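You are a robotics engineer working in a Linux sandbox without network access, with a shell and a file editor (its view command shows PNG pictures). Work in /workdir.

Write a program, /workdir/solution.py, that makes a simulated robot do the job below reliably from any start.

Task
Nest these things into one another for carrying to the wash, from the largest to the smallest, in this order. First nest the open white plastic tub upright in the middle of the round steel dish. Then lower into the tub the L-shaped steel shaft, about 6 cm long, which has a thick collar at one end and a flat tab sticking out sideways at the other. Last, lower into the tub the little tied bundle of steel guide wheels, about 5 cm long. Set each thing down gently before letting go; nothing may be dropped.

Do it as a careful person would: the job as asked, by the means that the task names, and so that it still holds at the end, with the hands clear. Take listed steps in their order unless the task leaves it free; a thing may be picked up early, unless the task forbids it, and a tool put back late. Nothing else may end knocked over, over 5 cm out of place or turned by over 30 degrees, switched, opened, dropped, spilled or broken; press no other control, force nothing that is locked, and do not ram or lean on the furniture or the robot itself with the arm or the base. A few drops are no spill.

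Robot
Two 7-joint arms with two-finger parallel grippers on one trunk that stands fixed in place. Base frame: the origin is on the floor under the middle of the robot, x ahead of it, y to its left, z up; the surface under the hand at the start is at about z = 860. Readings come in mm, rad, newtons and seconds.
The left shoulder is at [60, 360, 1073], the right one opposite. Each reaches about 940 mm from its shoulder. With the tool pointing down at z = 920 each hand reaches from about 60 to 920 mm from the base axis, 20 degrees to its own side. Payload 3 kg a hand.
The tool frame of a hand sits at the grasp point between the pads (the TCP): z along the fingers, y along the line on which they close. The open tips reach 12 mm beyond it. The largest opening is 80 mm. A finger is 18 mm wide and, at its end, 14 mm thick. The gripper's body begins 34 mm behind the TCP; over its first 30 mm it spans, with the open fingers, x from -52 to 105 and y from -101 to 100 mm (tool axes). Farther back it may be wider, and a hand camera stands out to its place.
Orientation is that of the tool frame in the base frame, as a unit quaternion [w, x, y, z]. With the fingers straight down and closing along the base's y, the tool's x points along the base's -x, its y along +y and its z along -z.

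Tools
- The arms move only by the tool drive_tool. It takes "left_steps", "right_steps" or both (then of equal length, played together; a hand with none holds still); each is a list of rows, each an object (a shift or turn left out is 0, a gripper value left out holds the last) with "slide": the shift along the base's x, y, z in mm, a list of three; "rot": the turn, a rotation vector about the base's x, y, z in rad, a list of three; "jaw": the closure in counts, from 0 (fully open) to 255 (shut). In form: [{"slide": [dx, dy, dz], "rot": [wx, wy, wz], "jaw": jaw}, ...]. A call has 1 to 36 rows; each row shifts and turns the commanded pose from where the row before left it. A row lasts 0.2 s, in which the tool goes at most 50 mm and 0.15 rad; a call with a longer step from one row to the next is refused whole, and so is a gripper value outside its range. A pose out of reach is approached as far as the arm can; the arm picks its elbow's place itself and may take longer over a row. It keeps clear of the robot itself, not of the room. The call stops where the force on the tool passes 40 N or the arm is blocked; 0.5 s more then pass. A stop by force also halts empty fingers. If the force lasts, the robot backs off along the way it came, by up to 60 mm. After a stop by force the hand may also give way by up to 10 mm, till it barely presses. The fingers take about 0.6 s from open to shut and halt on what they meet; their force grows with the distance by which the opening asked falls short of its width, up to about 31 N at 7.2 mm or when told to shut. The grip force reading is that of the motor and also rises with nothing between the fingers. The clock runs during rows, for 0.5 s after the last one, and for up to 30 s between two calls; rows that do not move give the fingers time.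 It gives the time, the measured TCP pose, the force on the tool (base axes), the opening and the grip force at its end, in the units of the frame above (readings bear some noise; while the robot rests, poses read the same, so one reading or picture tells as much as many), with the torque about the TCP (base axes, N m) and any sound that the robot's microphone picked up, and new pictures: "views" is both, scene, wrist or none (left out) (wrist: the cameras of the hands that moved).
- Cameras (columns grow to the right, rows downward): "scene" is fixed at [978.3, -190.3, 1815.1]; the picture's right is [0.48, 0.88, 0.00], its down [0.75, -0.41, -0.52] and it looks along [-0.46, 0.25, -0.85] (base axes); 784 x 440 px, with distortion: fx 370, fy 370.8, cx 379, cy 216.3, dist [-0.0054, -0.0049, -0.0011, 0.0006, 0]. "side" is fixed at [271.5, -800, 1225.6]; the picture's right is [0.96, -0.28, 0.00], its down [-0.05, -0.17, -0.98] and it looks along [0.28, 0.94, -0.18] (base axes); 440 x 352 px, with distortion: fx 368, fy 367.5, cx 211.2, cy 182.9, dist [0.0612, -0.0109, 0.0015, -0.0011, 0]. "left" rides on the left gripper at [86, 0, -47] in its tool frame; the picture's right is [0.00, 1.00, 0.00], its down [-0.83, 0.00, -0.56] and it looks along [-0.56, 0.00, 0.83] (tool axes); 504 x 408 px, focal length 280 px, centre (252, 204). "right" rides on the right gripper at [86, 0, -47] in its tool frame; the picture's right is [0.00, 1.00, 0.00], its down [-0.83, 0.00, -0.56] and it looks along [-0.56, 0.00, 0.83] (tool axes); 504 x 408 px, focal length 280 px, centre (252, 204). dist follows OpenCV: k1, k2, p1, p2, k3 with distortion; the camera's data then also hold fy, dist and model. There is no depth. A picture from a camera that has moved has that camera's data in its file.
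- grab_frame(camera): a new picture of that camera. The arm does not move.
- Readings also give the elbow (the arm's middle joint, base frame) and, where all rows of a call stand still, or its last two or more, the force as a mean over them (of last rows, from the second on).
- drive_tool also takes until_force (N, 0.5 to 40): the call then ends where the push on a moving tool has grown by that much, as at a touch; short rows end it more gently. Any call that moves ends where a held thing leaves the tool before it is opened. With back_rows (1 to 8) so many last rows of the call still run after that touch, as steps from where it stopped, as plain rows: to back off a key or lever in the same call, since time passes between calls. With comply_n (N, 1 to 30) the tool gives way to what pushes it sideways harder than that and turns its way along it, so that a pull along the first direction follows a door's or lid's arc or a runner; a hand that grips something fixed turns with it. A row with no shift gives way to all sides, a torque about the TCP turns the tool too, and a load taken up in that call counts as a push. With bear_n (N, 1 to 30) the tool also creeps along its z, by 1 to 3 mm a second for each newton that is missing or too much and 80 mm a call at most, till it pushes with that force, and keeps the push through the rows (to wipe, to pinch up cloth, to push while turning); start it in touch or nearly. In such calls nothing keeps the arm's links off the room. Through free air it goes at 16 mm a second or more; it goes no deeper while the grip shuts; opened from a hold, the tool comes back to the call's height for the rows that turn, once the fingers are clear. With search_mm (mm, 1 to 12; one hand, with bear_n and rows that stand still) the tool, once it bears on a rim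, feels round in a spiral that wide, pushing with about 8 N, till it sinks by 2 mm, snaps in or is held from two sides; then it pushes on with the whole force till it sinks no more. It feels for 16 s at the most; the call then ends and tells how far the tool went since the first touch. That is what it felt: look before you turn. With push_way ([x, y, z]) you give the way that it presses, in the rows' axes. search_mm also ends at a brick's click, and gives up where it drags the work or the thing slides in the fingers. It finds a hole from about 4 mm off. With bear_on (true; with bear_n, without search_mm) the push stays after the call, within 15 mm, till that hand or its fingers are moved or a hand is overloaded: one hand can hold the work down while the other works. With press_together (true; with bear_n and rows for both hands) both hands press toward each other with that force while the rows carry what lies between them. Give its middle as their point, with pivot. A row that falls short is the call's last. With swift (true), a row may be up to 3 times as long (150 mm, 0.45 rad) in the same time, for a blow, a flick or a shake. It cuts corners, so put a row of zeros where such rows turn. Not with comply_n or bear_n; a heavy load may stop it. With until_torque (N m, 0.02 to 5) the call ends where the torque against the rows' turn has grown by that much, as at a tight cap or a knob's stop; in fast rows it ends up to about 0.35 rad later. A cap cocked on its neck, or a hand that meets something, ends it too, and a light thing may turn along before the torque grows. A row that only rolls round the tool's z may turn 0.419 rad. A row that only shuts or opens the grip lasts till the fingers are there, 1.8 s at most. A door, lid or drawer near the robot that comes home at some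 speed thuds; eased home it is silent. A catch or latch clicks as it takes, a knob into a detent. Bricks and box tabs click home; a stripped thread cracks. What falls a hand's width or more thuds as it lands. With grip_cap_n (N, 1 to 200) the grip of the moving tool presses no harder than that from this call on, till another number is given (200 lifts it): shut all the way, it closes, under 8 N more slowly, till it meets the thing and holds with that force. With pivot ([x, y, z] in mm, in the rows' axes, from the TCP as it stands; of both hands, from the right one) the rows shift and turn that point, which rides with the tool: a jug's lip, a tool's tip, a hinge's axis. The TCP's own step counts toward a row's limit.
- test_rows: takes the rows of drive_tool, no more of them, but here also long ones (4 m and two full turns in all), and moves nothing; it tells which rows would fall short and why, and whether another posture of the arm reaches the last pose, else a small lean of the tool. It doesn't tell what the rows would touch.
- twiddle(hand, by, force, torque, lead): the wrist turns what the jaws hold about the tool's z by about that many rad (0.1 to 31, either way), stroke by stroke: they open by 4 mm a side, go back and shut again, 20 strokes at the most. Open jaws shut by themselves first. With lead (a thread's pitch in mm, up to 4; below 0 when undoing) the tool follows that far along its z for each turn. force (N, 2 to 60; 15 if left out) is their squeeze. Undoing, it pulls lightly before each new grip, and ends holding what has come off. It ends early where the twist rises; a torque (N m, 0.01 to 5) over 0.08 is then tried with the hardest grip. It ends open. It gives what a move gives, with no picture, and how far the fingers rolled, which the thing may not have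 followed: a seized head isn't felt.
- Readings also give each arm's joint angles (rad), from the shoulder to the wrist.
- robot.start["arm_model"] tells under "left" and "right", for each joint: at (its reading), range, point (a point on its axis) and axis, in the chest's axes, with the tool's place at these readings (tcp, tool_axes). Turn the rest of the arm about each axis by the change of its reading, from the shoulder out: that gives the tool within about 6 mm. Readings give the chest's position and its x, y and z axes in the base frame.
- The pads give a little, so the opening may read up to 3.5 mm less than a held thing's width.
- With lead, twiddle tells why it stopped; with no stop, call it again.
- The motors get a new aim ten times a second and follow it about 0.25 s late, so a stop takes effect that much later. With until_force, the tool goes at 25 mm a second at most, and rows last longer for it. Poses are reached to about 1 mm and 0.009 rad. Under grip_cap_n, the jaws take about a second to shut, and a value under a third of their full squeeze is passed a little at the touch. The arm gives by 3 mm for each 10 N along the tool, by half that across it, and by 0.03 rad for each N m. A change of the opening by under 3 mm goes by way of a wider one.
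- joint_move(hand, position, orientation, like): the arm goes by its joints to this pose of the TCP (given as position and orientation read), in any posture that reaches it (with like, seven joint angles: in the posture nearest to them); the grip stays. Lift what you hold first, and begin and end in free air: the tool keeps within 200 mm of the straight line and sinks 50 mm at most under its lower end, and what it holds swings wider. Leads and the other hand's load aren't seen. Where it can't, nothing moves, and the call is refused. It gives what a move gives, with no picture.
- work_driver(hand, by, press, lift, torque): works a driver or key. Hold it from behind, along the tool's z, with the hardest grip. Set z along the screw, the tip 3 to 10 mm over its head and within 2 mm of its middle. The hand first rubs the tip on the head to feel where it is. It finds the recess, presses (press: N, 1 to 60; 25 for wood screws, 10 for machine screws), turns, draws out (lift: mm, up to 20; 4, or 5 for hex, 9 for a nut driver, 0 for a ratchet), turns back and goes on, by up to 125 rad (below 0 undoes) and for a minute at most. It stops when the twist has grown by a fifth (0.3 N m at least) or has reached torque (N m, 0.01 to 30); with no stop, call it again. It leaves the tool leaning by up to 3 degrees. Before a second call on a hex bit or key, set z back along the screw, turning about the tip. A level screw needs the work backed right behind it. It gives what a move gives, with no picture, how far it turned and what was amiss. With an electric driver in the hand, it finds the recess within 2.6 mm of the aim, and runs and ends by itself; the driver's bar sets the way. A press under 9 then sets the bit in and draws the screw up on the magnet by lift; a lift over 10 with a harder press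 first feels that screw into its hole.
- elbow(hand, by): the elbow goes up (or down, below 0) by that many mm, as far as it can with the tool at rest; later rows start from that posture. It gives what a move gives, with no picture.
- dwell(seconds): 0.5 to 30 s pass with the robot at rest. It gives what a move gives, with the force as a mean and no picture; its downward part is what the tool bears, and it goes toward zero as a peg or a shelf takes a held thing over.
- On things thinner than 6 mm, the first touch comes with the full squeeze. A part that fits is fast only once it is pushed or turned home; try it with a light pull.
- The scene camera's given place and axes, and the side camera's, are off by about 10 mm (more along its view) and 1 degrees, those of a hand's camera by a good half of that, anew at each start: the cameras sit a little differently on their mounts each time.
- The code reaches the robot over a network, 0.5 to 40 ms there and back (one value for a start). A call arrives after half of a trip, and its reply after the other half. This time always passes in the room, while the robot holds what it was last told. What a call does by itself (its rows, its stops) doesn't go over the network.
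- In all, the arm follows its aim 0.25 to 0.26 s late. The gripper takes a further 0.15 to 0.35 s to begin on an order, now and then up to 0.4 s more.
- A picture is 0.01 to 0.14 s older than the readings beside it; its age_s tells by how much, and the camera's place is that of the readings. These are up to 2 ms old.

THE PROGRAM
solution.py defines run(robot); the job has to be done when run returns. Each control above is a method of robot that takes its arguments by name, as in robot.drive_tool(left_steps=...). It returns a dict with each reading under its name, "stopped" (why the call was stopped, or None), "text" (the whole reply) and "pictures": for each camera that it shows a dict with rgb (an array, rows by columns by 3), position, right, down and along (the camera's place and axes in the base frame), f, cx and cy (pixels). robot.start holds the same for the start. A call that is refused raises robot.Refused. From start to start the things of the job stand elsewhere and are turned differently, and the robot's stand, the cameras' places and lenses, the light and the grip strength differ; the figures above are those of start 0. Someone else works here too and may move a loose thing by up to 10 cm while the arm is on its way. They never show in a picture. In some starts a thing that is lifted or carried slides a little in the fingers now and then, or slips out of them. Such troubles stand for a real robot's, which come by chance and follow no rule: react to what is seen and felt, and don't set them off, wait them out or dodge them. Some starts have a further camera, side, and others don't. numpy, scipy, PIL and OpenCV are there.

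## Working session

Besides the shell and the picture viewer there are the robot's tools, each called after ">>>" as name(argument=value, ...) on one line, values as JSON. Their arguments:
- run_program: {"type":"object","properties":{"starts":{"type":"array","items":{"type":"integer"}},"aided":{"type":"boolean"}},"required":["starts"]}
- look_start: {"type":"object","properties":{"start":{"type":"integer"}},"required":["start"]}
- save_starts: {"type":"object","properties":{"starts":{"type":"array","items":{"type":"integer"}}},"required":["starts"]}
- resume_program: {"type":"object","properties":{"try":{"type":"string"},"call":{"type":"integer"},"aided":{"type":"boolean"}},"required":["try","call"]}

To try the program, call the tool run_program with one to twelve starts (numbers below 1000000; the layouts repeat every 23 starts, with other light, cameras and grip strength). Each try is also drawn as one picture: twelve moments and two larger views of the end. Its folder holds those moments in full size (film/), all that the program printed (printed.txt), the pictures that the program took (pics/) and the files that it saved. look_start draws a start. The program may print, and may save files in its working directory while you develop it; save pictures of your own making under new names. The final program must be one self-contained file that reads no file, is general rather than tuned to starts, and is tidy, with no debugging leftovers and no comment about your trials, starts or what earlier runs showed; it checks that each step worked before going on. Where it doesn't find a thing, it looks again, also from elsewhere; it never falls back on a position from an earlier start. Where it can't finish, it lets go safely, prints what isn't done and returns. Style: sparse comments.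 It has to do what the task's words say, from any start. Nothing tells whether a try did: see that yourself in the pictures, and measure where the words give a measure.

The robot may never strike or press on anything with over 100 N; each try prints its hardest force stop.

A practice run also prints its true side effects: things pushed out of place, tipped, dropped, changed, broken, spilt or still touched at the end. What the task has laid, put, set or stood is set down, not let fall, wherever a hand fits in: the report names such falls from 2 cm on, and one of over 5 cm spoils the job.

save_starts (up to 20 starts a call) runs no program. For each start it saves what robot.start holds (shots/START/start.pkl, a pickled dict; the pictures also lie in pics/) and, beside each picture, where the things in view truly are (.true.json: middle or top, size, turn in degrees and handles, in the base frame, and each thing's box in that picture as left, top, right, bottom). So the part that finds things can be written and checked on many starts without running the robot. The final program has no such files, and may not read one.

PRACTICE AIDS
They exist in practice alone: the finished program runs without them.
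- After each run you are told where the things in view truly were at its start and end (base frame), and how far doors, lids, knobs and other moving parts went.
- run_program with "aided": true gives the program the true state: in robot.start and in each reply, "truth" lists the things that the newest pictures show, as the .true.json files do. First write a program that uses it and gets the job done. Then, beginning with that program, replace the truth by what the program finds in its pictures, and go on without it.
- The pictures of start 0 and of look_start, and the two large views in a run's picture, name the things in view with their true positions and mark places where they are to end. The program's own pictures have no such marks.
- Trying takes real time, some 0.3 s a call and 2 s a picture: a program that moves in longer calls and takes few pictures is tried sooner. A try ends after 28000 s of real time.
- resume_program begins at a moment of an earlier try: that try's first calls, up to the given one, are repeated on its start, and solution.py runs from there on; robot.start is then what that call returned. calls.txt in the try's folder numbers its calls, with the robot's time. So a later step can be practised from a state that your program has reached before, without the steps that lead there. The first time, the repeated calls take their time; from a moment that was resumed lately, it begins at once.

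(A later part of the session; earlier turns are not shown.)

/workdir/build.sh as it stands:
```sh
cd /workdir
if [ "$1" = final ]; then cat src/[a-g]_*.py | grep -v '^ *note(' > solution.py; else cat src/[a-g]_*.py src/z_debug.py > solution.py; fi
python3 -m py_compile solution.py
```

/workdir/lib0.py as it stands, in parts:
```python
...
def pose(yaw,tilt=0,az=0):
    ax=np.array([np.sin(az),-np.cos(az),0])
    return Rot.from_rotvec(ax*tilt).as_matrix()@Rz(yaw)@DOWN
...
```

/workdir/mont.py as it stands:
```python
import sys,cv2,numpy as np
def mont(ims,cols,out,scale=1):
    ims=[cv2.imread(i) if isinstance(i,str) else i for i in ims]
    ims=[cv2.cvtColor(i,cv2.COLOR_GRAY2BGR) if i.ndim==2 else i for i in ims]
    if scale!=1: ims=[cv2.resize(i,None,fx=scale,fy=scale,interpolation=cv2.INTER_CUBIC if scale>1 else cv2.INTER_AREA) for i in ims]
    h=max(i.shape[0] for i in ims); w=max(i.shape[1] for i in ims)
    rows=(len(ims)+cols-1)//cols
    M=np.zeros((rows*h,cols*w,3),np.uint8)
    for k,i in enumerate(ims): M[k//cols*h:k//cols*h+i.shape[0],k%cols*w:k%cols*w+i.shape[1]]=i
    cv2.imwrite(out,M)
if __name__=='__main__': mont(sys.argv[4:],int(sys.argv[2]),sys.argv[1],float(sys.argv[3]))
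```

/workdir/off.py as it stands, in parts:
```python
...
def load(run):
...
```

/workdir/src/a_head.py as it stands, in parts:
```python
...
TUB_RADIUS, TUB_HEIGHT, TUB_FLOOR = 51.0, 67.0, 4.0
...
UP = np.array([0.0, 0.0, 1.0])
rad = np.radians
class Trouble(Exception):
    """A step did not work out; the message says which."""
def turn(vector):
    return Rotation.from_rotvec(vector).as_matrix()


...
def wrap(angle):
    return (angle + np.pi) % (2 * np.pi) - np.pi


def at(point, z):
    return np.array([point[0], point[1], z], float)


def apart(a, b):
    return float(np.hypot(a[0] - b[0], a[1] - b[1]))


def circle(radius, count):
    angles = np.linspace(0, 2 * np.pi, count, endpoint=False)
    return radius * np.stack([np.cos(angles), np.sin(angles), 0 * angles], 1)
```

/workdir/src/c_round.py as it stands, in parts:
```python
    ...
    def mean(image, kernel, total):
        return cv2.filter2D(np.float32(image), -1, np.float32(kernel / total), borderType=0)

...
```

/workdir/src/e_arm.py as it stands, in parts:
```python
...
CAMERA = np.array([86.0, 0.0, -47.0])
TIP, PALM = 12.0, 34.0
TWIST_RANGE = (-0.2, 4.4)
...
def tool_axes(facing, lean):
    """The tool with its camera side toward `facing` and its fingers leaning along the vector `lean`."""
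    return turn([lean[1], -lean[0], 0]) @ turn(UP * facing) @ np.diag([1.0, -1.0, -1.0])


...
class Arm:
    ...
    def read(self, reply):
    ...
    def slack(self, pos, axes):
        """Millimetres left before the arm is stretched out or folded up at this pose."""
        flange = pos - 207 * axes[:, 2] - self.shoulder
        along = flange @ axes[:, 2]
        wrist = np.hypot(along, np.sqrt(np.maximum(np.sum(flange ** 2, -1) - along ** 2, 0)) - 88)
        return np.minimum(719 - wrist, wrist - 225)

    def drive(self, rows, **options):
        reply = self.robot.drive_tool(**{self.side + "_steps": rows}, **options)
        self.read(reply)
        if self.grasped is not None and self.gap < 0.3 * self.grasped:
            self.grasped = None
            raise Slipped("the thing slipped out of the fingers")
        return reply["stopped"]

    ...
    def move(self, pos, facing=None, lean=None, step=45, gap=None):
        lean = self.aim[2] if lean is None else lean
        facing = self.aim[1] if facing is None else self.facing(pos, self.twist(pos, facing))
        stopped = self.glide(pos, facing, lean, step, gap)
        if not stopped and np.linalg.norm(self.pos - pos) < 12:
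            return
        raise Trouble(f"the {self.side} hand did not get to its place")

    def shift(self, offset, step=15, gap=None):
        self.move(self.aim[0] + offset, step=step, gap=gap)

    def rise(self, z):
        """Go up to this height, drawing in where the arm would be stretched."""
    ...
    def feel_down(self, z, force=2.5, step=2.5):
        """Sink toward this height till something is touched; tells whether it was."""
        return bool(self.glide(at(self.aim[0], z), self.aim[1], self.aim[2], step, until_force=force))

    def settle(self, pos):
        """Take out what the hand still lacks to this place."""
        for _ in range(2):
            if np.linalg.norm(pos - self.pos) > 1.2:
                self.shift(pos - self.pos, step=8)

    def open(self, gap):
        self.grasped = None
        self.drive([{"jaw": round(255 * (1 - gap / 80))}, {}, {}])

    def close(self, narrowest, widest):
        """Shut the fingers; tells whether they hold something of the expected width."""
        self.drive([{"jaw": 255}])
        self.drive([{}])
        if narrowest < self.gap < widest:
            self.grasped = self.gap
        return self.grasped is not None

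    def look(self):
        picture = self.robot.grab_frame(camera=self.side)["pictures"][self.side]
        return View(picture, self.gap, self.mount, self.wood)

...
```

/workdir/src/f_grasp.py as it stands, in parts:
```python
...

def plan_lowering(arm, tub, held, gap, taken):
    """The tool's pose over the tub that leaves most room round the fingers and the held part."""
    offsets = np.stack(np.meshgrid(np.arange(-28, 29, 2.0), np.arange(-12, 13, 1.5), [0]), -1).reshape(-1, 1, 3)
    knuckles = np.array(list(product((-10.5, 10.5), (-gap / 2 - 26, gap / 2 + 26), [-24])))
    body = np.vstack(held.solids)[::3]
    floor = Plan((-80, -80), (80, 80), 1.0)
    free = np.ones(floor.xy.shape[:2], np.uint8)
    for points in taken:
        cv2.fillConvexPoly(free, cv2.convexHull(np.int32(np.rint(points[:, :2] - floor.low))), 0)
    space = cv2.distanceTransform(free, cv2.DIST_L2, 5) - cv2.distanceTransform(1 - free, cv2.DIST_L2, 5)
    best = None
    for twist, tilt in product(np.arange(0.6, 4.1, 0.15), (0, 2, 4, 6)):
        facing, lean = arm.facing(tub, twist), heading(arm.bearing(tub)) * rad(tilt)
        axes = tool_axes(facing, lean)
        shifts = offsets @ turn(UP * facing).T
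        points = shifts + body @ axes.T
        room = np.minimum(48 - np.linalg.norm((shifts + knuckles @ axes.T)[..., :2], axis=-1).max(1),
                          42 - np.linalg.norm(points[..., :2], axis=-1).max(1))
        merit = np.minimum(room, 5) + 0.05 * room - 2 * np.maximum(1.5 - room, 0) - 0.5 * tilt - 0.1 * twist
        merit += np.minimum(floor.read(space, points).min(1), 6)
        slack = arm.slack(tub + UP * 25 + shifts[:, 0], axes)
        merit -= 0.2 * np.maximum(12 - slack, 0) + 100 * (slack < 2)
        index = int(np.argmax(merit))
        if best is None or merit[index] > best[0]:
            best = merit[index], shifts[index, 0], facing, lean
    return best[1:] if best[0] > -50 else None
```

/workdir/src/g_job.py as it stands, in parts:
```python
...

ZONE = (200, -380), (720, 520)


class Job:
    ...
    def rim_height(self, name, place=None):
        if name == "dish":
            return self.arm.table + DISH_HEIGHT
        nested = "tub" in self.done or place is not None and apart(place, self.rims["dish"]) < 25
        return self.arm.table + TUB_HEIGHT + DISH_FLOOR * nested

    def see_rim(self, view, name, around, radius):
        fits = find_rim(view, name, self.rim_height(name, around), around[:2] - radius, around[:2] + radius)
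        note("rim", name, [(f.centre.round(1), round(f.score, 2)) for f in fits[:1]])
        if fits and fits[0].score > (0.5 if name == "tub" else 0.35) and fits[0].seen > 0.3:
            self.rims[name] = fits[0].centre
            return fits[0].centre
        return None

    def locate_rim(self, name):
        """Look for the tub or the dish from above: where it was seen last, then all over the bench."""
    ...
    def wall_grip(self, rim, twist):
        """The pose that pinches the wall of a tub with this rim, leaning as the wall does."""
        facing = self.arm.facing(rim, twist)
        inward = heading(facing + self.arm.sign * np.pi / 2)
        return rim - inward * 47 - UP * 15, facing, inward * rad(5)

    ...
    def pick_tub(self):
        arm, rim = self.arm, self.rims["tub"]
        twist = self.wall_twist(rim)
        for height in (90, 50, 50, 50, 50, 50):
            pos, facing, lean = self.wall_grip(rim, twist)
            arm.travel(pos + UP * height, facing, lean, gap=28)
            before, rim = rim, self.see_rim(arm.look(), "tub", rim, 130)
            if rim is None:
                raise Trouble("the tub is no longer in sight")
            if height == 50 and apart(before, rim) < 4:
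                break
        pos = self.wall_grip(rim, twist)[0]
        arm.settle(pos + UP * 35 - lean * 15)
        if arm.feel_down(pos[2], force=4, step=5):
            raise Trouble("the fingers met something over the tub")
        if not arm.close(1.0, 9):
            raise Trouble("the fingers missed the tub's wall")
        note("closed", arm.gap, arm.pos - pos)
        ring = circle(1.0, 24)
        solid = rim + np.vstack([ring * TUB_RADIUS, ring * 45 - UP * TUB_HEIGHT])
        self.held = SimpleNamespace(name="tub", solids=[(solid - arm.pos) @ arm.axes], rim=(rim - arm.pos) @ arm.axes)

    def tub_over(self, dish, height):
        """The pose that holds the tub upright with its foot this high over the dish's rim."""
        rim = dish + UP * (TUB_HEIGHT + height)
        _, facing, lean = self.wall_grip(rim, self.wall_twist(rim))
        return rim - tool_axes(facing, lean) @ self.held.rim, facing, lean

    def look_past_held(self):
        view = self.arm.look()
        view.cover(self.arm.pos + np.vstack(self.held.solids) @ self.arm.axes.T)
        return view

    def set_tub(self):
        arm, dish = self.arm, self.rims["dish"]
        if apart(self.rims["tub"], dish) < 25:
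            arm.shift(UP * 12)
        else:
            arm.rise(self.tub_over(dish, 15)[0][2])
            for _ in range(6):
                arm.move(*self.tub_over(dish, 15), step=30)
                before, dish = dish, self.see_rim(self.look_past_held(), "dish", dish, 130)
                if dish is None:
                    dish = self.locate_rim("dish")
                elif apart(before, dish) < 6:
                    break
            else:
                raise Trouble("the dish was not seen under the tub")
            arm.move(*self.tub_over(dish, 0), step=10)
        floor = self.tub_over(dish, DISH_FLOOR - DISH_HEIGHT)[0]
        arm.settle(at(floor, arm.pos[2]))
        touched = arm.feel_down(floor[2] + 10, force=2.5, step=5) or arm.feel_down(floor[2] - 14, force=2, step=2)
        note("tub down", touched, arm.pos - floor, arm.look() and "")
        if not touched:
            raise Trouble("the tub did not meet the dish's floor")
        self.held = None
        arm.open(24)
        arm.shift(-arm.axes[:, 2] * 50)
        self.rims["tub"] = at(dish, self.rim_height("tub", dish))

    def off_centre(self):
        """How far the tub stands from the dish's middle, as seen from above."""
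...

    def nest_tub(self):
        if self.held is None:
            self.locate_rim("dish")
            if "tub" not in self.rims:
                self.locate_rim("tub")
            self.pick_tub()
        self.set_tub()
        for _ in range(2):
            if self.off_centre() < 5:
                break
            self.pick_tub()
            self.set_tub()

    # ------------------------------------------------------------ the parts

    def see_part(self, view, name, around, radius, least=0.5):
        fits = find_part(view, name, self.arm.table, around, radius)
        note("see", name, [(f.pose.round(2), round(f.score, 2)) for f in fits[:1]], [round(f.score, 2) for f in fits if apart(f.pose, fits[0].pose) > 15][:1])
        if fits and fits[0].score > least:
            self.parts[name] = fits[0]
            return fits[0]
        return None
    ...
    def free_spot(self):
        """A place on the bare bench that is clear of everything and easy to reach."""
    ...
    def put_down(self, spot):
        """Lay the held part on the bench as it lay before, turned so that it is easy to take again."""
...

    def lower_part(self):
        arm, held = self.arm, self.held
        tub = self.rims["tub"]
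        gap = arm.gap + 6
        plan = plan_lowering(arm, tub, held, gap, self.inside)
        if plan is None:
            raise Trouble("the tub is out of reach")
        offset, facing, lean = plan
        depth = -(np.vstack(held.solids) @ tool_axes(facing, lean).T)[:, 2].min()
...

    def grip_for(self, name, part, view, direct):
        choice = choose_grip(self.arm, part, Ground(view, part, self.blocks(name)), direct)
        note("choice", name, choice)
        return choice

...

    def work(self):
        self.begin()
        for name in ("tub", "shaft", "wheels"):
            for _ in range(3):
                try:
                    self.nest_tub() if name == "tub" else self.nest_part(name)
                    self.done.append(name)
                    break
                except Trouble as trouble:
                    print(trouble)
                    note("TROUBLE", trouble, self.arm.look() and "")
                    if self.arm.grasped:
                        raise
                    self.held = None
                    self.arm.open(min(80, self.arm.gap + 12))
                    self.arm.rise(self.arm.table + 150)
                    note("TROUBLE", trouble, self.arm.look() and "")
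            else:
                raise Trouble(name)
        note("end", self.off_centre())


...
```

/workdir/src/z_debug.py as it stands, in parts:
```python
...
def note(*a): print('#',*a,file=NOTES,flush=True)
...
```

```bash
cd /workdir && ls runs | tr '\n' ' ' && cat sm.py ev.sh nt.sh off.py showlog.py && python3 sm.py 010 && grep -h '# lower\|# tub down' runs/010*/notes.txt | cut -c1-200
```

```text
003_start0 004_start0 005_start1 005_start13 005_start18 005_start19 005_start6 006_start0 007_start0 007_start2 008_start0 008_start1 008_start10 008_start3 008_start4 008_start5 009_start10 009_start13 009_start17 009_start18 009_start19 009_start6 009_start7 009_start8 010_start101 010_start103 010_start104 010_start106 010_start107 010_start108 010_start112 010_start113 010_start114 010_start1234 import sys,re,glob,ast,numpy as np
for d in sorted(sum([glob.glob(f'runs/{a}*') for a in sys.argv[1:]],[])):
    L=open(d+'/notes.txt').read().split('\n'); out=[]; st={}; j=[];t=0;hand=None
    for l in L:
        m=re.match(r'\d+ PIC (\d+) (\S+) (\[.*\])',l)
        if m:
            for n,c,yaw,tilt in ast.literal_eval(m[3]):
                c=np.array(c)
                if n in st and c[2]<912 and st[n][2]<912 and np.hypot(*(c-st[n])[:2])>9: out.append(f'MOVED:{n}{(c-st[n]).astype(int).tolist()}@{m[1]}')
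                elif n in st and n!='tub' and 'lower' in m[2] and st[n][2]<935 and st[n][2]-c[2]>3: out.append(f'fall{n[0]}{int(st[n][2]-c[2])}')
                st[n]=c
        elif re.match(r'\d+ r ',l):
            t=l.split()[3]; q=re.findall(r'\[([-\d. ]+)\]',l)
            if q: j.append([float(x) for x in q[0].split()])
            if 'unwind' in l: out.append('unw')
            s=re.search(r'STOP \d+ (?!touch)(.*)',l)
            if s: out.append('STOP:'+s[1][:60])
            if 'out of reach' in l: out.append('REACH@'+l.split()[0])
            if 'heard' in l or 'sound' in l: out.append('SOUND@'+l.split()[0])
        elif l.startswith('# choice'):
            s=re.search(r'style=\((.*?)\)',l); out.append(l.split()[2][0]+':'+(s[1].replace(' ','') if s else 'None'))
        elif l.startswith('# pick') or l.startswith('# tub down'):
            out.append(('z' if 'True' in l else 'NOTOUCH')+'%+.0f'%float(re.findall(r'\[(.*?)\]',l)[-1].split()[-1]))
        elif l.startswith('# closed'): out.append('g'+l.split()[2])
        elif l.startswith('# lower'):
            a=re.findall(r'\[(.*?)\]',l); out.append(('L' if 'True' in l else 'LNOTOUCH')+'%+.0f/%+.0f'%(float(a[-2].split()[-1]),float(a[-1].split()[-1])))
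        elif l.startswith('# TROUBLE') and (not out or l[10:].strip() not in out[-1]): out.append('!!'+l[10:].strip())
    j=np.array(j); e=lambda n:(st[n]-st['tub'])[:2].astype(int).tolist()+[int(st[n][2])] if n in st else None
    print(d[5:].replace('_start','/'),t,' '.join(out),'| off',round(np.hypot(*(st['tub']-st['dish'])[:2])) if 'tub' in st else '',str([e('shaft'),e('wheels')]).replace(' ','') if 'tub' in st else '','j1',j[:,0].min(),'j3',j[:,2].max(),'j7',j[:,6].min())
# only notes, truth changes and odd stops
for r in "$@"; do echo "== $r"; grep -E "^#|\('|STOP [0-9]+ [^t]|STOP [0-9]+ th|reach|heard|sound|joint_move|unwind" runs/$r/notes.txt | grep -vE "^# (lifted|opened|after)" | sed 's/<nest_part//; s/<nest_tub//; s/<<lambda>//; s/<travel//; s/<shift//; s/look<//; s/\.0\b//g; s/, /,/g;s/  */ /g; s/array//g; s/namespace//' | cut -c1-230; done
# usage: sh nt.sh RUN [from] [to]
sed -n "${2:-13},${3:-400}p" runs/$1/notes.txt | sed 's/<nest_part//; s/<nest_tub//; s/<<lambda>//; s/<travel//; s/<shift//; s/\.0\b//g; s/, /,/g;s/  */ /g' | cut -c1-${4:-210}
import pickle,time,json,glob,sys
exec(''.join(open(f).read() for f in sorted(glob.glob('src/[a-g]_*.py'))))
from mont import mont
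np.set_printoptions(suppress=True,linewidth=200,precision=2,legacy='1.25')
def note(*a): print('#',*a)
import os,functools
def load(run):
    L=pickle.load(open(f'runs/{run}/log.pkl','rb'))
    vs=[View(l['pic'],80,np.zeros(6)) for l in L[:5]]
    if os.path.exists(f'runs/{run}/cal.pkl'): c=pickle.load(open(f'runs/{run}/cal.pkl','rb'))
    else:
        c=calibrate(vs,np.array([560,60.])); pickle.dump(c,open(f'runs/{run}/cal.pkl','wb'))
    arm=Arm(SimpleNamespace(start=pickle.load(open('shots/0/start.pkl','rb'))),'right')
    arm.mount,arm.table,arm.wood=c[:3]
    def view(i):
        l=L[i]; arm.read(dict(l['r'],stopped='x')); return View(l['pic'],l['r']['right_opening'],arm.mount,arm.wood)
    return L,arm,view
def drawfit(im,v,f,col=(0,0,255),S=1):
    p,_=outline(v,[posed(x,f.pose,f.base) for x in f.rest.solids])
    for u in v.pixel(p): cv2.circle(im,tuple(((u+.5)*S).astype(int).tolist()),0 if S<2 else 1,col,-1)
import sys,pickle
from mont import mont
def show(run,idx=None,cols=4,scale=.8,out='v/a.png'):
    L=pickle.load(open(f'runs/{run}/log.pkl','rb'))
    if idx: L=[L[i] for i in idx]
    print([l['tag'] for l in L])
    mont([l['pic']['rgb'][:,:,::-1] for l in L],cols,out,scale)
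if __name__=='__main__': show(sys.argv[1],eval(sys.argv[2]) if len(sys.argv)>2 else None,*[eval(a) for a in sys.argv[3:]])
010/101 117.6 g4.0 z-1 s:0,0,18,0 z-1 g20.3 L-1/-1 falls7 w:1,0,0,0 z-3 g7.4 L+5/+5 | off 0 [[2,9,885],[-3,26,895]] j1 -0.3 j3 1.2 j7 -3.0
010/103 120.9 g4.0 z-1 s:0,0,18,0 z-1 g20.4 L+1/+1 falls7 w:1,0,0,0 z-2 g7.3 L+1/+1 | off 4 [[0,12,887],[11,-17,893]] j1 -0.4 j3 1.1 j7 -3.0
010/104 119.8 g4.5 z-0 s:0,0,20,0 z-2 g20.3 L-1/+0 falls8 w:1,0,4,0 z-3 g7.6 L+3/+5 | off 2 [[8,13,885],[-4,22,895]] j1 -0.3 j3 1.0 j7 -3.0
010/106 115.7 g4.4 z-1 s:0,0,18,0 z-2 g20.1 L+0/-1 falls8 w:1,0,0,0 z-3 g7.2 L+4/+4 | off 3 [[5,12,885],[0,27,895]] j1 -0.5 j3 1.2 j7 -2.9
010/107 121.6 g3.2 z-1 s:0,0,20,0 z-1 g20.3 L+1/+2 falls8 w:1,0,4,0 z-2 g7.5 L+5/+6 | off 9 [[-3,11,885],[-7,28,895]] j1 -0.4 j3 1.1 j7 -3.0
010/108 120.4 MOVED:tub[-59, 14, 0]@6 g4.2 z-0 s:0,0,18,0 z-2 g19.9 L+0/+0 falls7 w:1,0,0,0 z-3 g7.2 L+0/+1 | off 3 [[6,13,887],[10,-17,893]] j1 -0.1 j3 1.0 j7 -3.0
010/112 118.0 g4.2 z-1 s:0,0,20,0 z-1 g20.0 L+0/+2 falls8 w:1,0,4,0 z-2 g7.3 L+3/+5 | off 2 [[7,13,885],[-5,28,895]] j1 -0.3 j3 1.0 j7 -3.0
010/113 117.3 g3.1 z-1 s:0,0,20,0 z-3 g20.1 L-2/-0 falls8 w:1,0,4,0 z-4 g7.4 L+3/+5 | off 5 [[7,14,885],[-3,24,895]] j1 -0.2 j3 1.0 j7 -3.0
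010/114 118.8 g4.3 z+1 s:0,0,18,0 z-2 g20.6 L+1/+1 falls8 w:1,0,0,0 z-3 g7.6 L+1/+1 | off 8 [[-1,14,887],[10,-14,893]] j1 -0.3 j3 1.1 j7 -3.0
010/1234 125.4 g3.2 z-1 s:0,0,20,0 z-1 g20.2 L+1/+2 falls8 w:1,0,4,0 z-2 g7.5 L+0/+1 | off 2 [[-1,14,887],[11,-15,893]] j1 -0.4 j3 1.1 j7 -3.0
# tub down True [ 0.2   1.37 -0.57] 
# lower shaft [-12.   0.   0.] 0.404972090905516 [0. 0. 0.] 29.032337236594934 True [ 0.16 -0.08 -0.59] [ 0.16 -0.08 -0.55] 
# lower wheels [-22.  -0.   0.] -1.3951215468055096 [0. 0. 0.] 29.239355375833007 True [-0.05  0.13  4.64] [-0.05  0.13  4.88] 
# tub down True [-0.95  0.76 -0.83] 
# lower shaft [-12.  -0.   0.] 0.40362423840902595 [0. 0. 0.] 29.174257691560726 True [-0.13  1.73  0.9 ] [-0.13  1.73  1.08] 
# lower wheels [22.  0.  0.] -1.096443139090422 [0. 0. 0.] 28.984730454160026 True [1.33 0.67 1.18] [1.33 0.67 1.17] 
# tub down True [ 0.46  0.45 -0.22] 
# lower shaft [-10.   0.   0.] 0.2686054146789054 [0. 0. 0.] 30.215719635341884 True [-0.58  0.36 -0.72] [-0.58  0.36  0.5 ] 
# lower wheels [-22.  -0.   0.] -1.5309925261804254 [0. 0. 0.] 31.141006052995312 True [-1.64 -1.14  2.58] [-1.64 -1.14  4.73] 
# tub down True [-0.43  0.92 -0.66] 
# lower shaft [-12.  -0.   0.] 0.21920143053897112 [0. 0. 0.] 28.32224828515146 True [ 1.08 -1.06  0.03] [ 1.08 -1.06 -0.65] 
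# lower wheels [-22.  -0.   0.] -1.580688102089507 [0. 0. 0.] 28.63918382637292 True [-0.47  0.72  4.49] [-0.47  0.72  4.13] 
# tub down True [-0.47 -0.33 -0.58] 
# lower shaft [-12.   0.   0.] 0.5018344693945004 [0. 0. 0.] 30.247181632728584 True [-0.26 -1.51  0.77] [-0.26 -1.51  2.02] 
# lower wheels [-22.  -0.   0.] -1.2977020428144872 [0. 0. 0.] 30.872477587048866 True [0.85 0.55 4.61] [0.85 0.55 6.48] 
# tub down True [ 1.18 -1.36 -0.36] 
# lower shaft [-10.   0.   0.] 0.45552810367085017 [0. 0. 0.] 29.021960532905315 True [-0.64  1.14  0.01] [-0.64  1.14  0.04] 
# lower wheels [22. -0.  0.] -1.0452012243988282 [0. 0. 0.] 29.245920105834923 True [0.16 0.17 0.46] [0.16 0.17 0.71] 
# tub down True [ 0.28 -0.66 -0.67] 
# lower shaft [-12.   0.   0.] 0.35487337479746617 [0. 0. 0.] 30.187270060076713 True [0.79 0.54 0.47] [0.79 0.54 1.66] 
# lower wheels [-22.  -0.   0.] -1.4444895043922539 [0. 0. 0.] 30.86500481945896 True [-0.2   1.28  2.93] [-0.2   1.28  4.79] 
# tub down True [-0.83  0.44 -0.86] 
# lower shaft [-10.  -0.   0.] 0.30330961876675133 [0. 0. 0.] 30.406328989891406 True [ 0.14  0.66 -1.8 ] [ 0.14  0.66 -0.39] 
# lower wheels [-22.  -0.   0.] -1.4969481645830331 [0. 0. 0.] 30.576193801345823 True [ 0.19 -0.2   3.46] [ 0.19 -0.2   5.04] 
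# tub down True [1.09 0.8  1.32] 
# lower shaft [-12.  -0.   0.] 0.5433792146851245 [0. 0. 0.] 28.860215904262375 True [-0.01  0.7   1.03] [-0.01  0.7   0.89] 
# lower wheels [22.  0.  0.] -0.9579883230361697 [0. 0. 0.] 28.978964454791168 True [-0.43  1.23  1.24] [-0.43  1.23  1.21] 
# tub down True [ 0.17  1.15 -1.06] 
# lower shaft [-12.  -0.   0.] 0.5054246300496205 [0. 0. 0.] 30.149723866576462 True [-0.33  0.58  1.13] [-0.33  0.58  2.28] 
# lower wheels [22. -0.  0.] -0.9944299042647529 [0. 0. 0.] 30.292971961285144 True [ 0.01 -1.76  0.17] [ 0.01 -1.76  1.46] 
```

```bash
cd /workdir && python3 - <<'E'
import json,glob,numpy as np
for s in range(23):
    T={}
    for f in glob.glob(f'shots/{s}/**/*.true.json',recursive=True):
        d=json.load(open(f))
        d=d if isinstance(d,list) else d.get('things',d)
        for t in d: T[t['name']]=t
    out=[]
    for n in ('screw tub','steel parts dish','flag shaft','tied guide wheels'):
        if n in T:
            c=np.array(T[n]['centre']); out.append(f"{n.split()[-1]} {c[:2].round()} R{np.hypot(c[0]-60,c[1]+360):.0f}")
    print(s,*out)
E
```

```text
0 tub [425.  -8.] R507 dish [347. 283.] R704 shaft [904. -74.] R891 wheels [835. -70.] R827
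1 tub [395. -57.] R452 dish [521. 312.] R815 shaft [904. -74.] R891 wheels [835. -70.] R827
2 tub [ 379. -155.] R379 dish [479. 142.] R654 shaft [ 904. -174.] R864 wheels [ 835. -170.] R798
3 tub [458. -45.] R508 dish [412. 289.] R738 shaft [ 904. -124.] R876 wheels [ 835. -120.] R811
4 tub [ 357. -113.] R386 dish [399. 113.] R582 shaft [ 854. -124.] R828 wheels [ 785. -120.] R764
5 tub [458.  21.] R551 dish [347. 201.] R630 shaft [ 904. -124.] R876 wheels [ 835. -120.] R811
6 tub [352.  -1.] R463 dish [296. 203.] R610 shaft [854. -74.] R844 wheels [785. -70.] R781
7 tub [401. -64.] R452 dish [442. 221.] R695 shaft [ 904. -124.] R876 wheels [ 835. -120.] R811
8 tub [ 359. -156.] R362 dish [527. 252.] R770 shaft [ 904. -174.] R864 wheels [ 835. -170.] R798
9 tub [ 465. -112.] R475 dish [359. 114.] R560 shaft [ 854. -124.] R828 wheels [ 785. -120.] R764
10 tub [511. -64.] R539 dish [428. 220.] R687 shaft [ 954. -174.] R913 wheels [ 885. -170.] R847
11 tub [333. -66.] R401 dish [438. 234.] R704 shaft [ 854. -174.] R815 wheels [ 785. -170.] R749
12 tub [357. -67.] R417 dish [437.  89.] R586 shaft [ 904. -124.] R876 wheels [ 835. -120.] R811
13 tub [436. 114.] R605 dish [299. 301.] R703 shaft [ 854. -124.] R828 wheels [ 785. -120.] R764
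14 tub [ 462. -146.] R455 dish [469.  79.] R600 shaft [ 854. -174.] R815 wheels [ 785. -170.] R749
15 tub [383. -84.] R425 dish [368. 253.] R686 shaft [ 904. -124.] R876 wheels [ 835. -120.] R811
16 tub [356. -34.] R440 dish [354. 161.] R598 shaft [854. -74.] R844 wheels [785. -70.] R781
17 tub [ 325. -115.] R361 dish [322. 244.] R658 shaft [ 854. -174.] R815 wheels [ 785. -170.] R749
18 tub [456.  20.] R549 dish [387. 389.] R817 shaft [854. -74.] R844 wheels [758. -89.] R749
19 tub [553. -76.] R569 dish [466. 191.] R684 shaft [ 954. -124.] R925 wheels [ 885. -120.] R859
20 tub [424. -53.] R476 dish [442. 182.] R663 shaft [ 904. -124.] R876 wheels [ 835. -120.] R811
21 tub [411. -65.] R459 dish [445. 131.] R624 shaft [ 904. -124.] R876 wheels [ 835. -120.] R811
22 tub [507. 131.] R664 dish [325. 222.] R639 shaft [ 904. -174.] R864 wheels [ 835. -170.] R798
```

```bash
cd /workdir && python3 showlog.py 010_start107 "list(range(5,25))" 5 0.6 && ls runs/010_start107 && sh nt.sh 010_start107 30 130 170
```

```text
['look<overlook<locate_rim<nest_tub', 'look<pick_tub<nest_tub', 'look<pick_tub<nest_tub', 'look<look_past_held<set_tub<nest_tub', 'look<set_tub<nest_tub', 'look<overlook<off_centre<nest_tub', 'look<overlook<locate_part<nest_part', 'look<pick_part<nest_part', 'look<pick_part<nest_part', 'look<pick_part<nest_part', 'look<pick_part<nest_part', 'look<look_past_held<lower_part<nest_part', 'look<lower_part<nest_part', 'look<lower_part<nest_part', 'look<lower_part<nest_part', 'look<overlook<locate_part<nest_part', 'look<pick_part<nest_part', 'look<pick_part<nest_part', 'look<pick_part<nest_part', 'look<pick_part<nest_part']
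calls.txt
film
film.png
log.pkl
notes.txt
pics
printed.txt
solution.py
# rim dish [(array([368.4,252.1,903.3]),0.66)]
26 r move<set_tub 41.5 [344,207.4,955.7] 2.9 [0,0.2,-1.3] [ 0.4 0.5 0.8 1.9 -0.5 0.8 -1.2] 
27 r feel_down<set_tub 42.8 [344.5,208,939.2] 2.9 [-0.5,-0.5,-1.2] [ 0.4 0.5 0.8 1.9 -0.5 0.8 -1.2] 
28 r feel_down<set_tub 44.9 [343.9,208,927.5] 2.9 [-0.8,0.6,-1.7] [ 0.4 0.5 0.8 1.9 -0.5 0.8 -1.2] STOP 8 touch 
29 PIC 9 look<set_tub [('tub',[366,249,908],6,0)]
# tub down True [-0.47 -0.33 -0.58] 
30 r open<set_tub 46.5 [344.2,207.8,927.3] 24.1 [-0.2,-0.2,0.6] [ 0.4 0.5 0.8 1.9 -0.5 0.8 -1.2] 
31 r move<set_tub 48.1 [342.6,203.4,977.1] 24.1 [-1,0.3,0.3] [ 0.3 0.4 0.8 1.9 -0.4 0.9 -1.3] 
32 r move<overlook<off_centre 50.2 [307.8,230.6,1047.6] 79.6 [0.3,-0.2,-0.5] [ 0.4 0.3 0.9 1.9 -0.7 0.9 -1.8] 
33 PIC 10 look<overlook<off_centre [('tub',[367,248,908],6,0)]
# rim dish [(array([368.5,252.7,904.5]),0.63)]
# rim tub [(array([368. ,247.9,940.3]),0.76)]
34 r move<overlook<locate_part 55.1 [786.2,-120.9,1031.1] 79.6 [-0.3,0.8,-0.3] [-0.2 0.6 0.6 1.7 -0.8 0.5 -2.5] 
35 PIC 11 look<overlook<locate_part []
# see shaft [(array([ 884.93,-129.81, 6.01]),0.6)] [0.35]
# see wheels [(array([ 836.97,-121.1 , 1.64]),0.68)] [0.28]
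# choice shaft namespace(cost=3.3309815996719943,style=(0,0,20,0),direct=True)
36 r move<pick_part 59.6 [881.8,-129.1,919.4] 32.5 [-0.1,0.4,0.8] [ 0.1 1.2 0.4 0.8 -0.7 1. -2.3] 
37 PIC 12 look<pick_part []
# see shaft [(array([ 884.39,-128.58, -0.27]),0.65)] [0.24]
38 r move<pick_part 61.9 [880.7,-127,890.1] 32.5 [0.4,0.3,0.1] [ 0.1 1.2 0.4 0.8 -0.7 1. -2.3] 
39 r feel_down<pick_part 64.4 [880.8,-126.3,875.3] 32.5 [0.1,-0.5,1] [ 0.1 1.2 0.4 0.8 -0.7 1. -2.3] STOP 10 touch 
40 PIC 13 look<pick_part []
# pick shaft (0,0,20,0) True [ 0.02 1.29 -0.7 ] 
41 r move<settle<pick_part 65.2 [880.8,-128.6,876.4] 32.5 [0,0.3,0.2] [ 0.1 1.2 0.4 0.8 -0.7 1. -2.3] 
42 r close<pick_part 66.3 [880.9,-128.7,876.6] 20.3 [-0.5,0.4,0.9] [ 0.1 1.2 0.4 0.8 -0.7 1. -2.3] 
43 r close<pick_part 67.1 [880.8,-128.7,876.6] 20.3 [0.8,-1.1,0] [ 0.1 1.2 0.4 0.8 -0.7 1. -2.3] 
44 PIC 14 look<pick_part [('shaft',[904,-124,869],-7,7)]
# closed 20.3 [ 0.02 -1.11 0.6 ] 
45 r move<rise<pick_part 68.5 [881.6,-128.7,932.5] 20.3 [0.2,0.2,0] [ 0.1 1.1 0.4 0.8 -0.7 1. -2.3] 
46 PIC 15 look<pick_part [('shaft',[904,-124,925],-7,7)]
# lifted 
47 r move<lower_part 73 [471.5,160.5,987.7] 20.3 [0.3,0.3,-0.3] [ 0.2 0.6 0.9 1.7 -0.5 1.1 -2.4] 
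48 r move<lower_part 74.7 [357.6,240.9,988] 20.2 [-0.5,0.2,-0.8] [ 0.4 0.6 0.9 1.6 -0.5 1.1 -2.2] 
49 PIC 16 look<look_past_held<lower_part [('shaft',[368,258,974],38,27)]
# rim tub [(array([367.5,247.5,941.2]),0.76)]
50 r move<settle<lower_part 76.3 [357.4,243.1,976.9] 20.2 [-0.2,0.5,-1.4] [ 0.4 0.6 0.9 1.6 -0.5 1.1 -2.2] 
51 r move<settle<lower_part 77 [356.5,241,976.6] 20.2 [0.3,-0.2,0.2] [ 0.4 0.6 0.9 1.7 -0.5 1.1 -2.2] 
52 r feel_down<lower_part 80 [356.1,240.8,919.6] 20.2 [-0.2,0.3,-0.8] [ 0.4 0.7 0.8 1.7 -0.6 1. -2.2] 
53 r feel_down<lower_part 82.4 [356.7,240.2,909.2] 20.2 [0.4,-0.1,0.3] [ 0.4 0.7 0.8 1.7 -0.6 1. -2.2] STOP 9 touch 
54 PIC 17 look<lower_part [('shaft',[367,257,895],38,27)]
# lower shaft [-12. 0. 0.] 0.5018344693945004 [0. 0. 0.] 30.247181632728584 True [-0.26 -1.51 0.77] [-0.26 -1.51 2.02] 
55 r open<lower_part 83.8 [356.7,240.2,909.2] 26.1 [0.2,-0.3,0.3] [ 0.4 0.7 0.8 1.7 -0.6 1. -2.2] 
56 PIC 18 look<lower_part [('tub',[365,244,908],10,0),('shaft',[363,253,887],42,7)]
# opened 
57 r move<lower_part 85.5 [355.7,240.7,974] 26.1 [0.7,-0.1,0] [ 0.4 0.6 0.9 1.7 -0.5 1.1 -2.2] 
58 PIC 19 look<lower_part []
# after 
59 r move<rise<overlook<locate_part 86.3 [356.3,240.5,990.9] 26.1 [-0.8,0.7,-0.4] [ 0.4 0.6 0.9 1.6 -0.5 1.1 -2.2] 
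60 r move<overlook<locate_part 89.8 [794,-129.6,1031.8] 79.7 [0.6,-0.5,-0.5] [-0.2 0.6 0.6 1.7 -0.7 0.5 -2.6] 
61 PIC 20 look<overlook<locate_part []
# see wheels [(array([ 837.28,-120.87, 1.64]),0.69)] [0.22]
# choice wheels namespace(cost=1.7387620026107202,style=(1,0,4,0),direct=True)
62 r move<pick_part 92.3 [834.5,-121.5,937.5] 20 [0.1,-0.2,0.1] [ 0.1 1.1 0.5 0.8 -0.5 1.3 -2.8] 
63 PIC 21 look<pick_part []
# see wheels [(array([ 837.25,-119.73, 1.66]),0.81)] []
64 r move<pick_part 93.9 [836.4,-120.2,907.9] 20 [0.2,0.7,0.3] [ 0.1 1.2 0.5 0.7 -0.5 1.3 -2.8] 
65 r move<settle<pick_part 94.6 [835.7,-119.6,906.5] 20 [-0.2,0.1,0.1] [ 0.1 1.2 0.5 0.8 -0.5 1.2 -2.8] 
66 r feel_down<pick_part 97.3 [836.7,-118.7,889] 20 [-0.7,-0.2,0.4] [ 0.1 1.2 0.5 0.7 -0.5 1.2 -2.8] STOP 11 touch 
67 PIC 22 look<pick_part [('wheels',[835,-120,874],97,0)]
# pick wheels (1,0,4,0) True [ 0.01 1.08 -2.24] 
68 r move<settle<pick_part 98.2 [836.6,-119.7,891] 20 [-0.3,-0.6,-0.2] [ 0.1 1.2 0.5 0.8 -0.5 1.2 -2.8] 
69 r close<pick_part 99.4 [836.5,-119.7,891.2] 7.5 [0,0.1,-0.6] [ 0.1 1.2 0.5 0.8 -0.5 1.2 -2.8] 
70 r close<pick_part 100.1 [836.5,-119.7,891.2] 7.5 [-0.3,-0.6,-0.1] [ 0.1 1.2 0.5 0.8 -0.5 1.2 -2.8] 
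71 PIC 23 look<pick_part [('wheels',[835,-120,875],97,1)]
# closed 7.5 [-0.19 0.08 -0.04] 
72 r move<rise<pick_part 101.5 [836.4,-120.5,946.5] 7.5 [0.6,-0.4,-0.9] [ 0.1 1.1 0.5 0.7 -0.5 1.3 -2.8] 
73 PIC 24 look<pick_part [('wheels',[835,-120,930],97,1)]
# lifted 
74 r move<lower_part 105.9 [470.8,179.5,990] 7.5 [-0.4,-0.3,-1] [ 0.5 0.5 0.5 1.6 -0.3 1.1 -0.8] 
75 r move<lower_part 107.6 [361.8,266.7,990.8] 7.5 [-0.1,-1.6,-1.4] [ 0.7 0.6 0.5 1.5 -0.3 1.1 -0.5] 
76 PIC 25 look<look_past_held<lower_part [('wheels',[362,269,975],17,4)]
# rim tub [(array([365.2,244. ,941.8]),0.8)]
77 r move<settle<lower_part 109.2 [358.2,265.5,977.2] 7.5 [-0.1,-0.6,0.3] [ 0.7 0.6 0.5 1.6 -0.3 1.1 -0.5] 
78 r move<settle<lower_part 110 [360.2,265.6,977.7] 7.5 [0.7,0.1,-0.4] [ 0.7 0.6 0.5 1.5 -0.3 1.1 -0.5] 
79 r feel_down<lower_part 112.9 [359.5,265.5,922.1] 7.5 [0.3,0.1,-0.8] [ 0.7 0.7 0.5 1.6 -0.4 1. -0.5] 
80 r feel_down<lower_part 114.8 [360.1,265.7,914.3] 7.5 [0.6,0.8,0.1] [ 0.7 0.7 0.5 1.6 -0.4 1. -0.5] STOP 7 touch 
81 PIC 26 look<lower_part [('shaft',[362,255,885],41,14),('wheels',[360,268,898],18,5)]
# lower wheels [-22. -0. 0.] -1.2977020428144872 [0. 0. 0.] 30.872477587048866 True [0.85 0.55 4.61] [0.85 0.55 6.48] 
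82 r open<lower_part 116.4 [360.2,265.7,914.3] 13.1 [-0.9,0.3,-0.3] [ 0.7 0.7 0.5 1.6 -0.4 1. -0.5] 
83 PIC 27 look<lower_part [('wheels',[358,272,895],19,12)]
# opened 
84 r move<lower_part 118.2 [360.1,265.9,980.8] 13.1 [0.3,-0.5,-0.8] [ 0.7 0.6 0.5 1.5 -0.3 1.1 -0.5] 
85 PIC 28 look<lower_part []
# after 
86 r move<overlook<off_centre 121.6 [300.7,225.6,1049] 79.9 [0.7,-0.1,0.3] [ 0.5 0.3 0.8 1.9 -0.6 0.9 -1.8] 
87 PIC 29 look<overlook<off_centre []
# rim dish [(array([368. ,252.6,904.7]),0.62)]
# rim tub [(array([365.2,244.2,940.5]),0.8)]
# end 8.931500986664638
```

View /workdir/v/a.png

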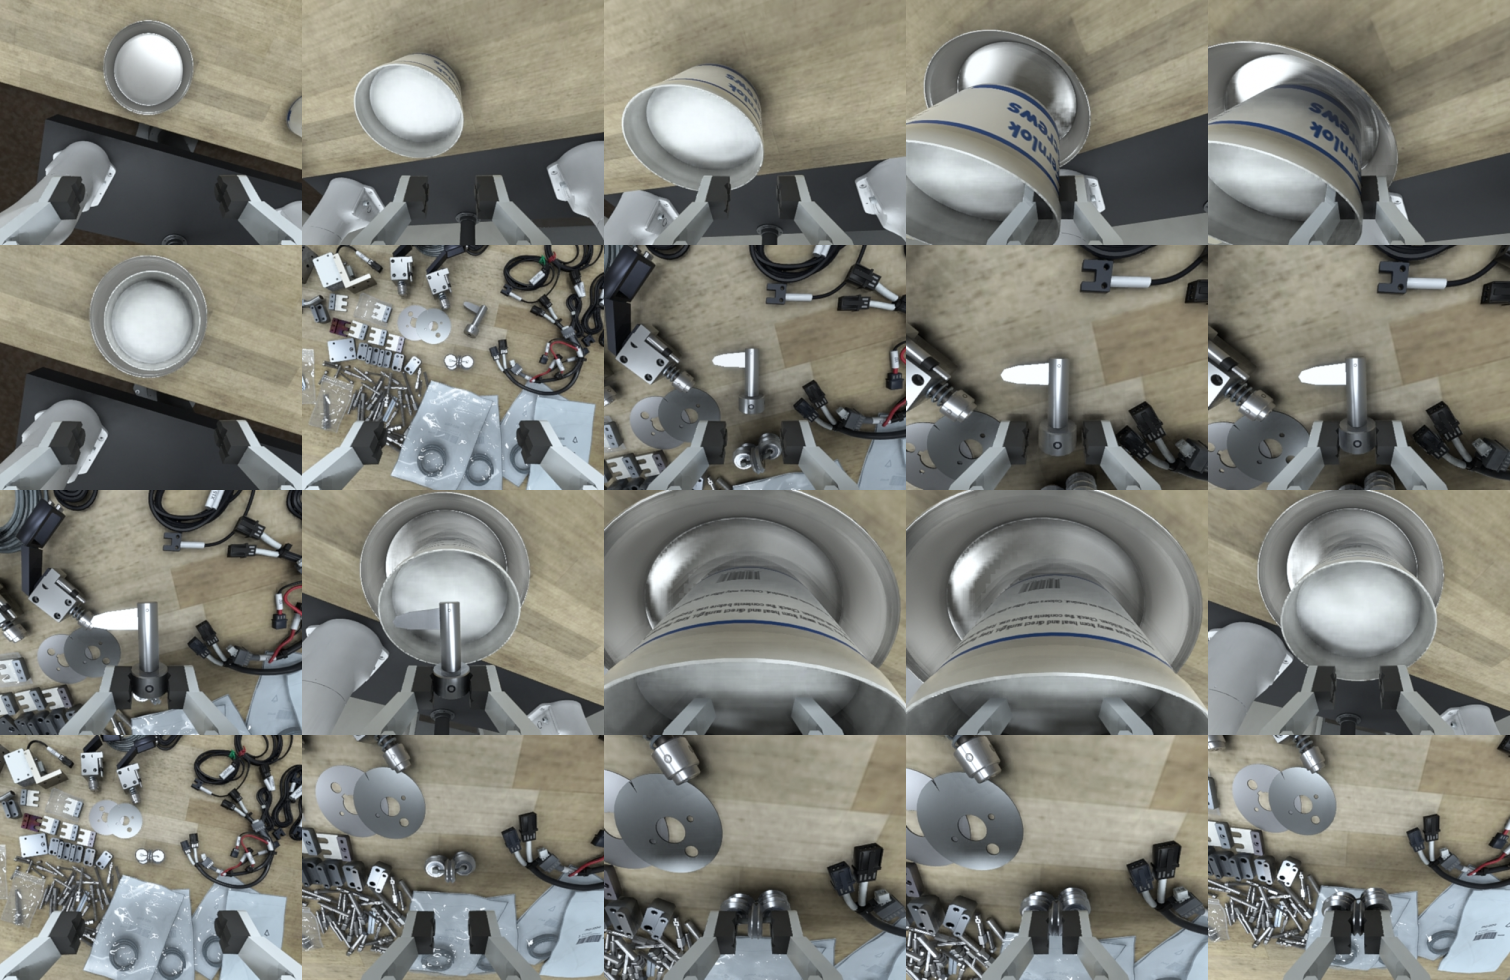

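```bash
cd /workdir && cp -r src src_v1 && python3 - <<'E'
import re
p='src/g_job.py'; s=open(p).read()

def sub(old,new,cnt=1):
    global s
    assert s.count(old)>=1,old
    s=s.replace(old,new,cnt)

sub('''ZONE = (200, -380), (720, 520)
''','''ZONE = (200, -380), (720, 520)
WALL = 48.0
''')
sub("return rim - inward * 47 - UP * 15, facing, inward * rad(5)","return rim - inward * (WALL - 1) - UP * 15, facing, inward * rad(5)")
sub('''        ring = circle(1.0, 24)
        solid = rim + np.vstack([ring * TUB_RADIUS, ring * 45 - UP * TUB_HEIGHT])
        self.held = SimpleNamespace(name="tub", solids=[(solid - arm.pos) @ arm.axes], rim=(rim - arm.pos) @ arm.axes)
''','''        middle = (rim - arm.pos) @ arm.axes
        middle[1] = -arm.sign * WALL
        shell = np.vstack([circle(TUB_RADIUS, 24), circle(45, 24) - UP * TUB_HEIGHT])
        self.held = SimpleNamespace(name="tub", solids=[middle + shell @ arm.axes], rim=middle,
                                    facing=facing, lean=lean, height=arm.pos[2] - rim[2] + arm.table + TUB_HEIGHT)
''')
sub('''        if apart(self.rims["tub"], dish) < 25:
            arm.shift(UP * 12)
        else:
            arm.rise(self.tub_over(dish, 15)[0][2])
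            for _ in range(6):
                arm.move(*self.tub_over(dish, 15), step=30)
''','''        if apart(self.rims["tub"], dish) < 25 and arm.pos[2] < self.tub_over(dish, -10)[0][2]:
            arm.shift(UP * 5)
        else:
            arm.rise(self.tub_over(dish, 20)[0][2])
            for _ in range(6):
                arm.move(*self.tub_over(dish, 20), step=30)
''')
sub('''        arm.settle(at(floor, arm.pos[2]))
        touched = arm.feel_down(floor[2] + 10, force=2.5, step=5) or arm.feel_down(floor[2] - 14, force=2, step=2)
''','''        arm.settle(at(floor, arm.pos[2]))
        touched = arm.pos[2] > floor[2] + 12 and arm.feel_down(floor[2] + 10, force=2.5, step=5)
        touched = touched or arm.feel_down(floor[2] - 14, force=2, step=2)
''')
sub('''        if not touched:
            raise Trouble("the tub did not meet the dish's floor")
''','''        if not touched or arm.pos[2] > floor[2] + 20:
            raise Trouble("the tub did not meet the dish's floor")
''')
i=s.index("    def nest_tub(self):"); j=s.index("    # ------------------------------------------------------------ the parts")
s=s[:i]+'''    def centre_tub(self, tolerance):
        for _ in range(2):
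            if self.off_centre() < tolerance:
                return
            self.pick_tub()
            self.set_tub()
        if self.off_centre() > 2 * tolerance:
            raise Trouble("the tub stands off the dish's middle")

    def nest_tub(self):
        if self.held is None:
            self.locate_rim("dish")
            if "tub" not in self.rims:
                self.locate_rim("tub")
            self.pick_tub()
        self.set_tub()
        self.centre_tub(5)

'''+s[j:]
i=s.index("    def lower_part(self):"); j=s.index("    def grip_for(")
s=s[:i]+'''    def over_tub(self, offset, facing, lean):
        """Bring the hand to this offset from the middle of the tub's rim, as last seen from there."""
        arm, tub = self.arm, self.rims["tub"]
        away = at(arm.pos - tub - offset, 0)
        if np.linalg.norm(away) > 100:
            arm.move(tub + offset + away * min(0.5, 140 / np.linalg.norm(away)), facing, lean, step=30)
        for _ in range(6):
            arm.move(tub + offset, facing, lean, step=30)
            before, tub = tub, self.see_rim(self.look_past_held(), "tub", tub, 130)
            if tub is None:
                tub = self.locate_rim("tub")
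            elif apart(before, tub) < 5:
                return tub
        raise Trouble("the tub was not seen under the hand")

    def lower_part(self):
        arm, held, tried = self.arm, self.held, []
        for shortfall in (10, 18, 28):
            plan = plan_lowering(arm, self.rims["tub"], held, self.inside, tried)
            if plan is None:
                raise Trouble("the tub is out of reach")
            offset, facing, lean = plan
            depth = -(np.vstack(held.solids) @ tool_axes(facing, lean).T)[:, 2].min()
            tub = self.over_tub(offset + UP * (depth + 22), facing, lean)
            bottom = tub[2] + max(depth + TUB_FLOOR - TUB_HEIGHT, -PALM)
            arm.settle(tub + offset + UP * (depth + 10))
            touched = arm.feel_down(bottom + 12, force=3, step=5) or arm.feel_down(bottom - 8, force=2, step=1.5)
            note("lower", held.name, offset @ turn(UP * facing), facing, lean, depth, touched, arm.pos - at(tub + offset, bottom), arm.pos - tub - offset + UP * PALM, arm.look() and "")
            if touched and arm.pos[2] < bottom + shortfall:
                break
            tried.append(facing)
            arm.rise(tub[2] + depth + 22)
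        else:
            raise Trouble(f"the {held.name} did not come to rest in the tub")
        self.inside = [arm.pos - tub + points @ arm.axes.T for points in held.solids[:2]]
        self.let_go()

    def let_go(self):
        """Open a little in the tub, and feel above the part that it has stayed behind."""
        arm, held, width = self.arm, self.held, self.arm.gap
        for extra in (PLAY, PLAY + 4, PLAY + 8):
            self.held = None
            arm.open(width + extra)
            note("opened", arm.look() and "")
            low = arm.pos[2]
            arm.shift(UP * 28)
            if not arm.close(0.6 * width, 80):
                arm.shift(UP * 40)
                return
            self.held = held
            arm.feel_down(low - 5, force=2, step=2)
        raise Trouble(f"the {held.name} sticks in the fingers")

'''+s[j:]
i=s.index("    def work(self):")
s=s[:i]+'''    # ------------------------------------------------------------ the whole

    def recover(self):
        """After a step that failed: note where a lost thing fell, and get the hand clear."""
        arm = self.arm
        if arm.grasped is None:
            if self.held is not None:
                middle = arm.pos + np.vstack(self.held.solids).mean(0) @ arm.axes.T
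                if self.held.name == "tub":
                    self.rims["tub"] = at(middle, self.rim_height("tub", middle))
                else:
                    self.parts[self.held.name].pose[:2] = middle[:2]
                self.held = None
            elif arm.gap < 30:
                arm.open(arm.gap + PLAY)
        arm.rise(arm.table + 130)

    def persist(self, step, *arguments):
        for attempt in range(6):
            try:
                if attempt:
                    self.recover()
                return step(*arguments)
            except Trouble as trouble:
                print("Trouble:", trouble)
                note("TROUBLE", trouble, self.arm.look() and "")
        raise Trouble("no try was left")

    def check_nest(self):
        if self.held is not None:
            self.set_tub()
        self.centre_tub(8)

    def work(self):
        self.persist(self.begin)
        self.persist(self.nest_tub)
        self.done.append("tub")
        for name in ("shaft", "wheels"):
            self.persist(self.nest_part, name)
            self.done.append(name)
        self.persist(self.check_nest)
        note("end")

    def give_up(self):
        """Set down what the hand still holds, and draw it back."""
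        self.recover()
        if self.held is not None:
            self.put_down(self.free_spot())
        self.arm.rise(self.arm.table + 160)


def run(robot):
    job = Job(robot)
    try:
        job.work()
    except Trouble as trouble:
        left = [name for name in ("tub", "shaft", "wheels") if name not in job.done]
        print(f"Not done: {', '.join(left) or 'centring the tub'} ({trouble})")
        try:
            job.give_up()
        except Trouble as trouble:
            print("The hand is not clear:", trouble)
'''
open(p,'w').write(s)

p='src/f_grasp.py'; s=open(p).read()
sub("def plan_lowering(arm, tub, held, gap, taken):","def plan_lowering(arm, tub, held, taken, tried):")
sub("    knuckles = np.array(list(product((-10.5, 10.5), (-gap / 2 - 26, gap / 2 + 26), [-24])))",
"    span = (arm.gap + PLAY) / 2 + 26\n    knuckles = np.array(list(product((-10.5, 10.5), (-span, span), [-24])))")
sub("room = np.minimum(48 - ","room = np.minimum(46 - ")
sub("42 - np.linalg.norm(points","42.5 - np.linalg.norm(points")
sub("        slack = arm.slack(tub + UP * 25","        merit -= 20 * sum(abs(wrap(facing - other)) < 0.7 for other in tried)\n        slack = arm.slack(tub + UP * 25")
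open(p,'w').write(s)

p='src/e_arm.py'; s=open(p).read()
sub("TIP, PALM = 12.0, 34.0","TIP, PALM, PLAY = 12.0, 34.0, 4.5")
sub('''        reply = self.robot.drive_tool(**{self.side + "_steps": rows}, **options)
''','''        try:
            reply = self.robot.drive_tool(**{self.side + "_steps": rows}, **options)
        except self.robot.Refused as refusal:
            self.aim = self.pos, *self.aim[1:]
            raise Trouble(f"a move was refused: {refusal}") from None
''')
open(p,'w').write(s)
E
sh build.sh && echo ok
```

```text
ok
```

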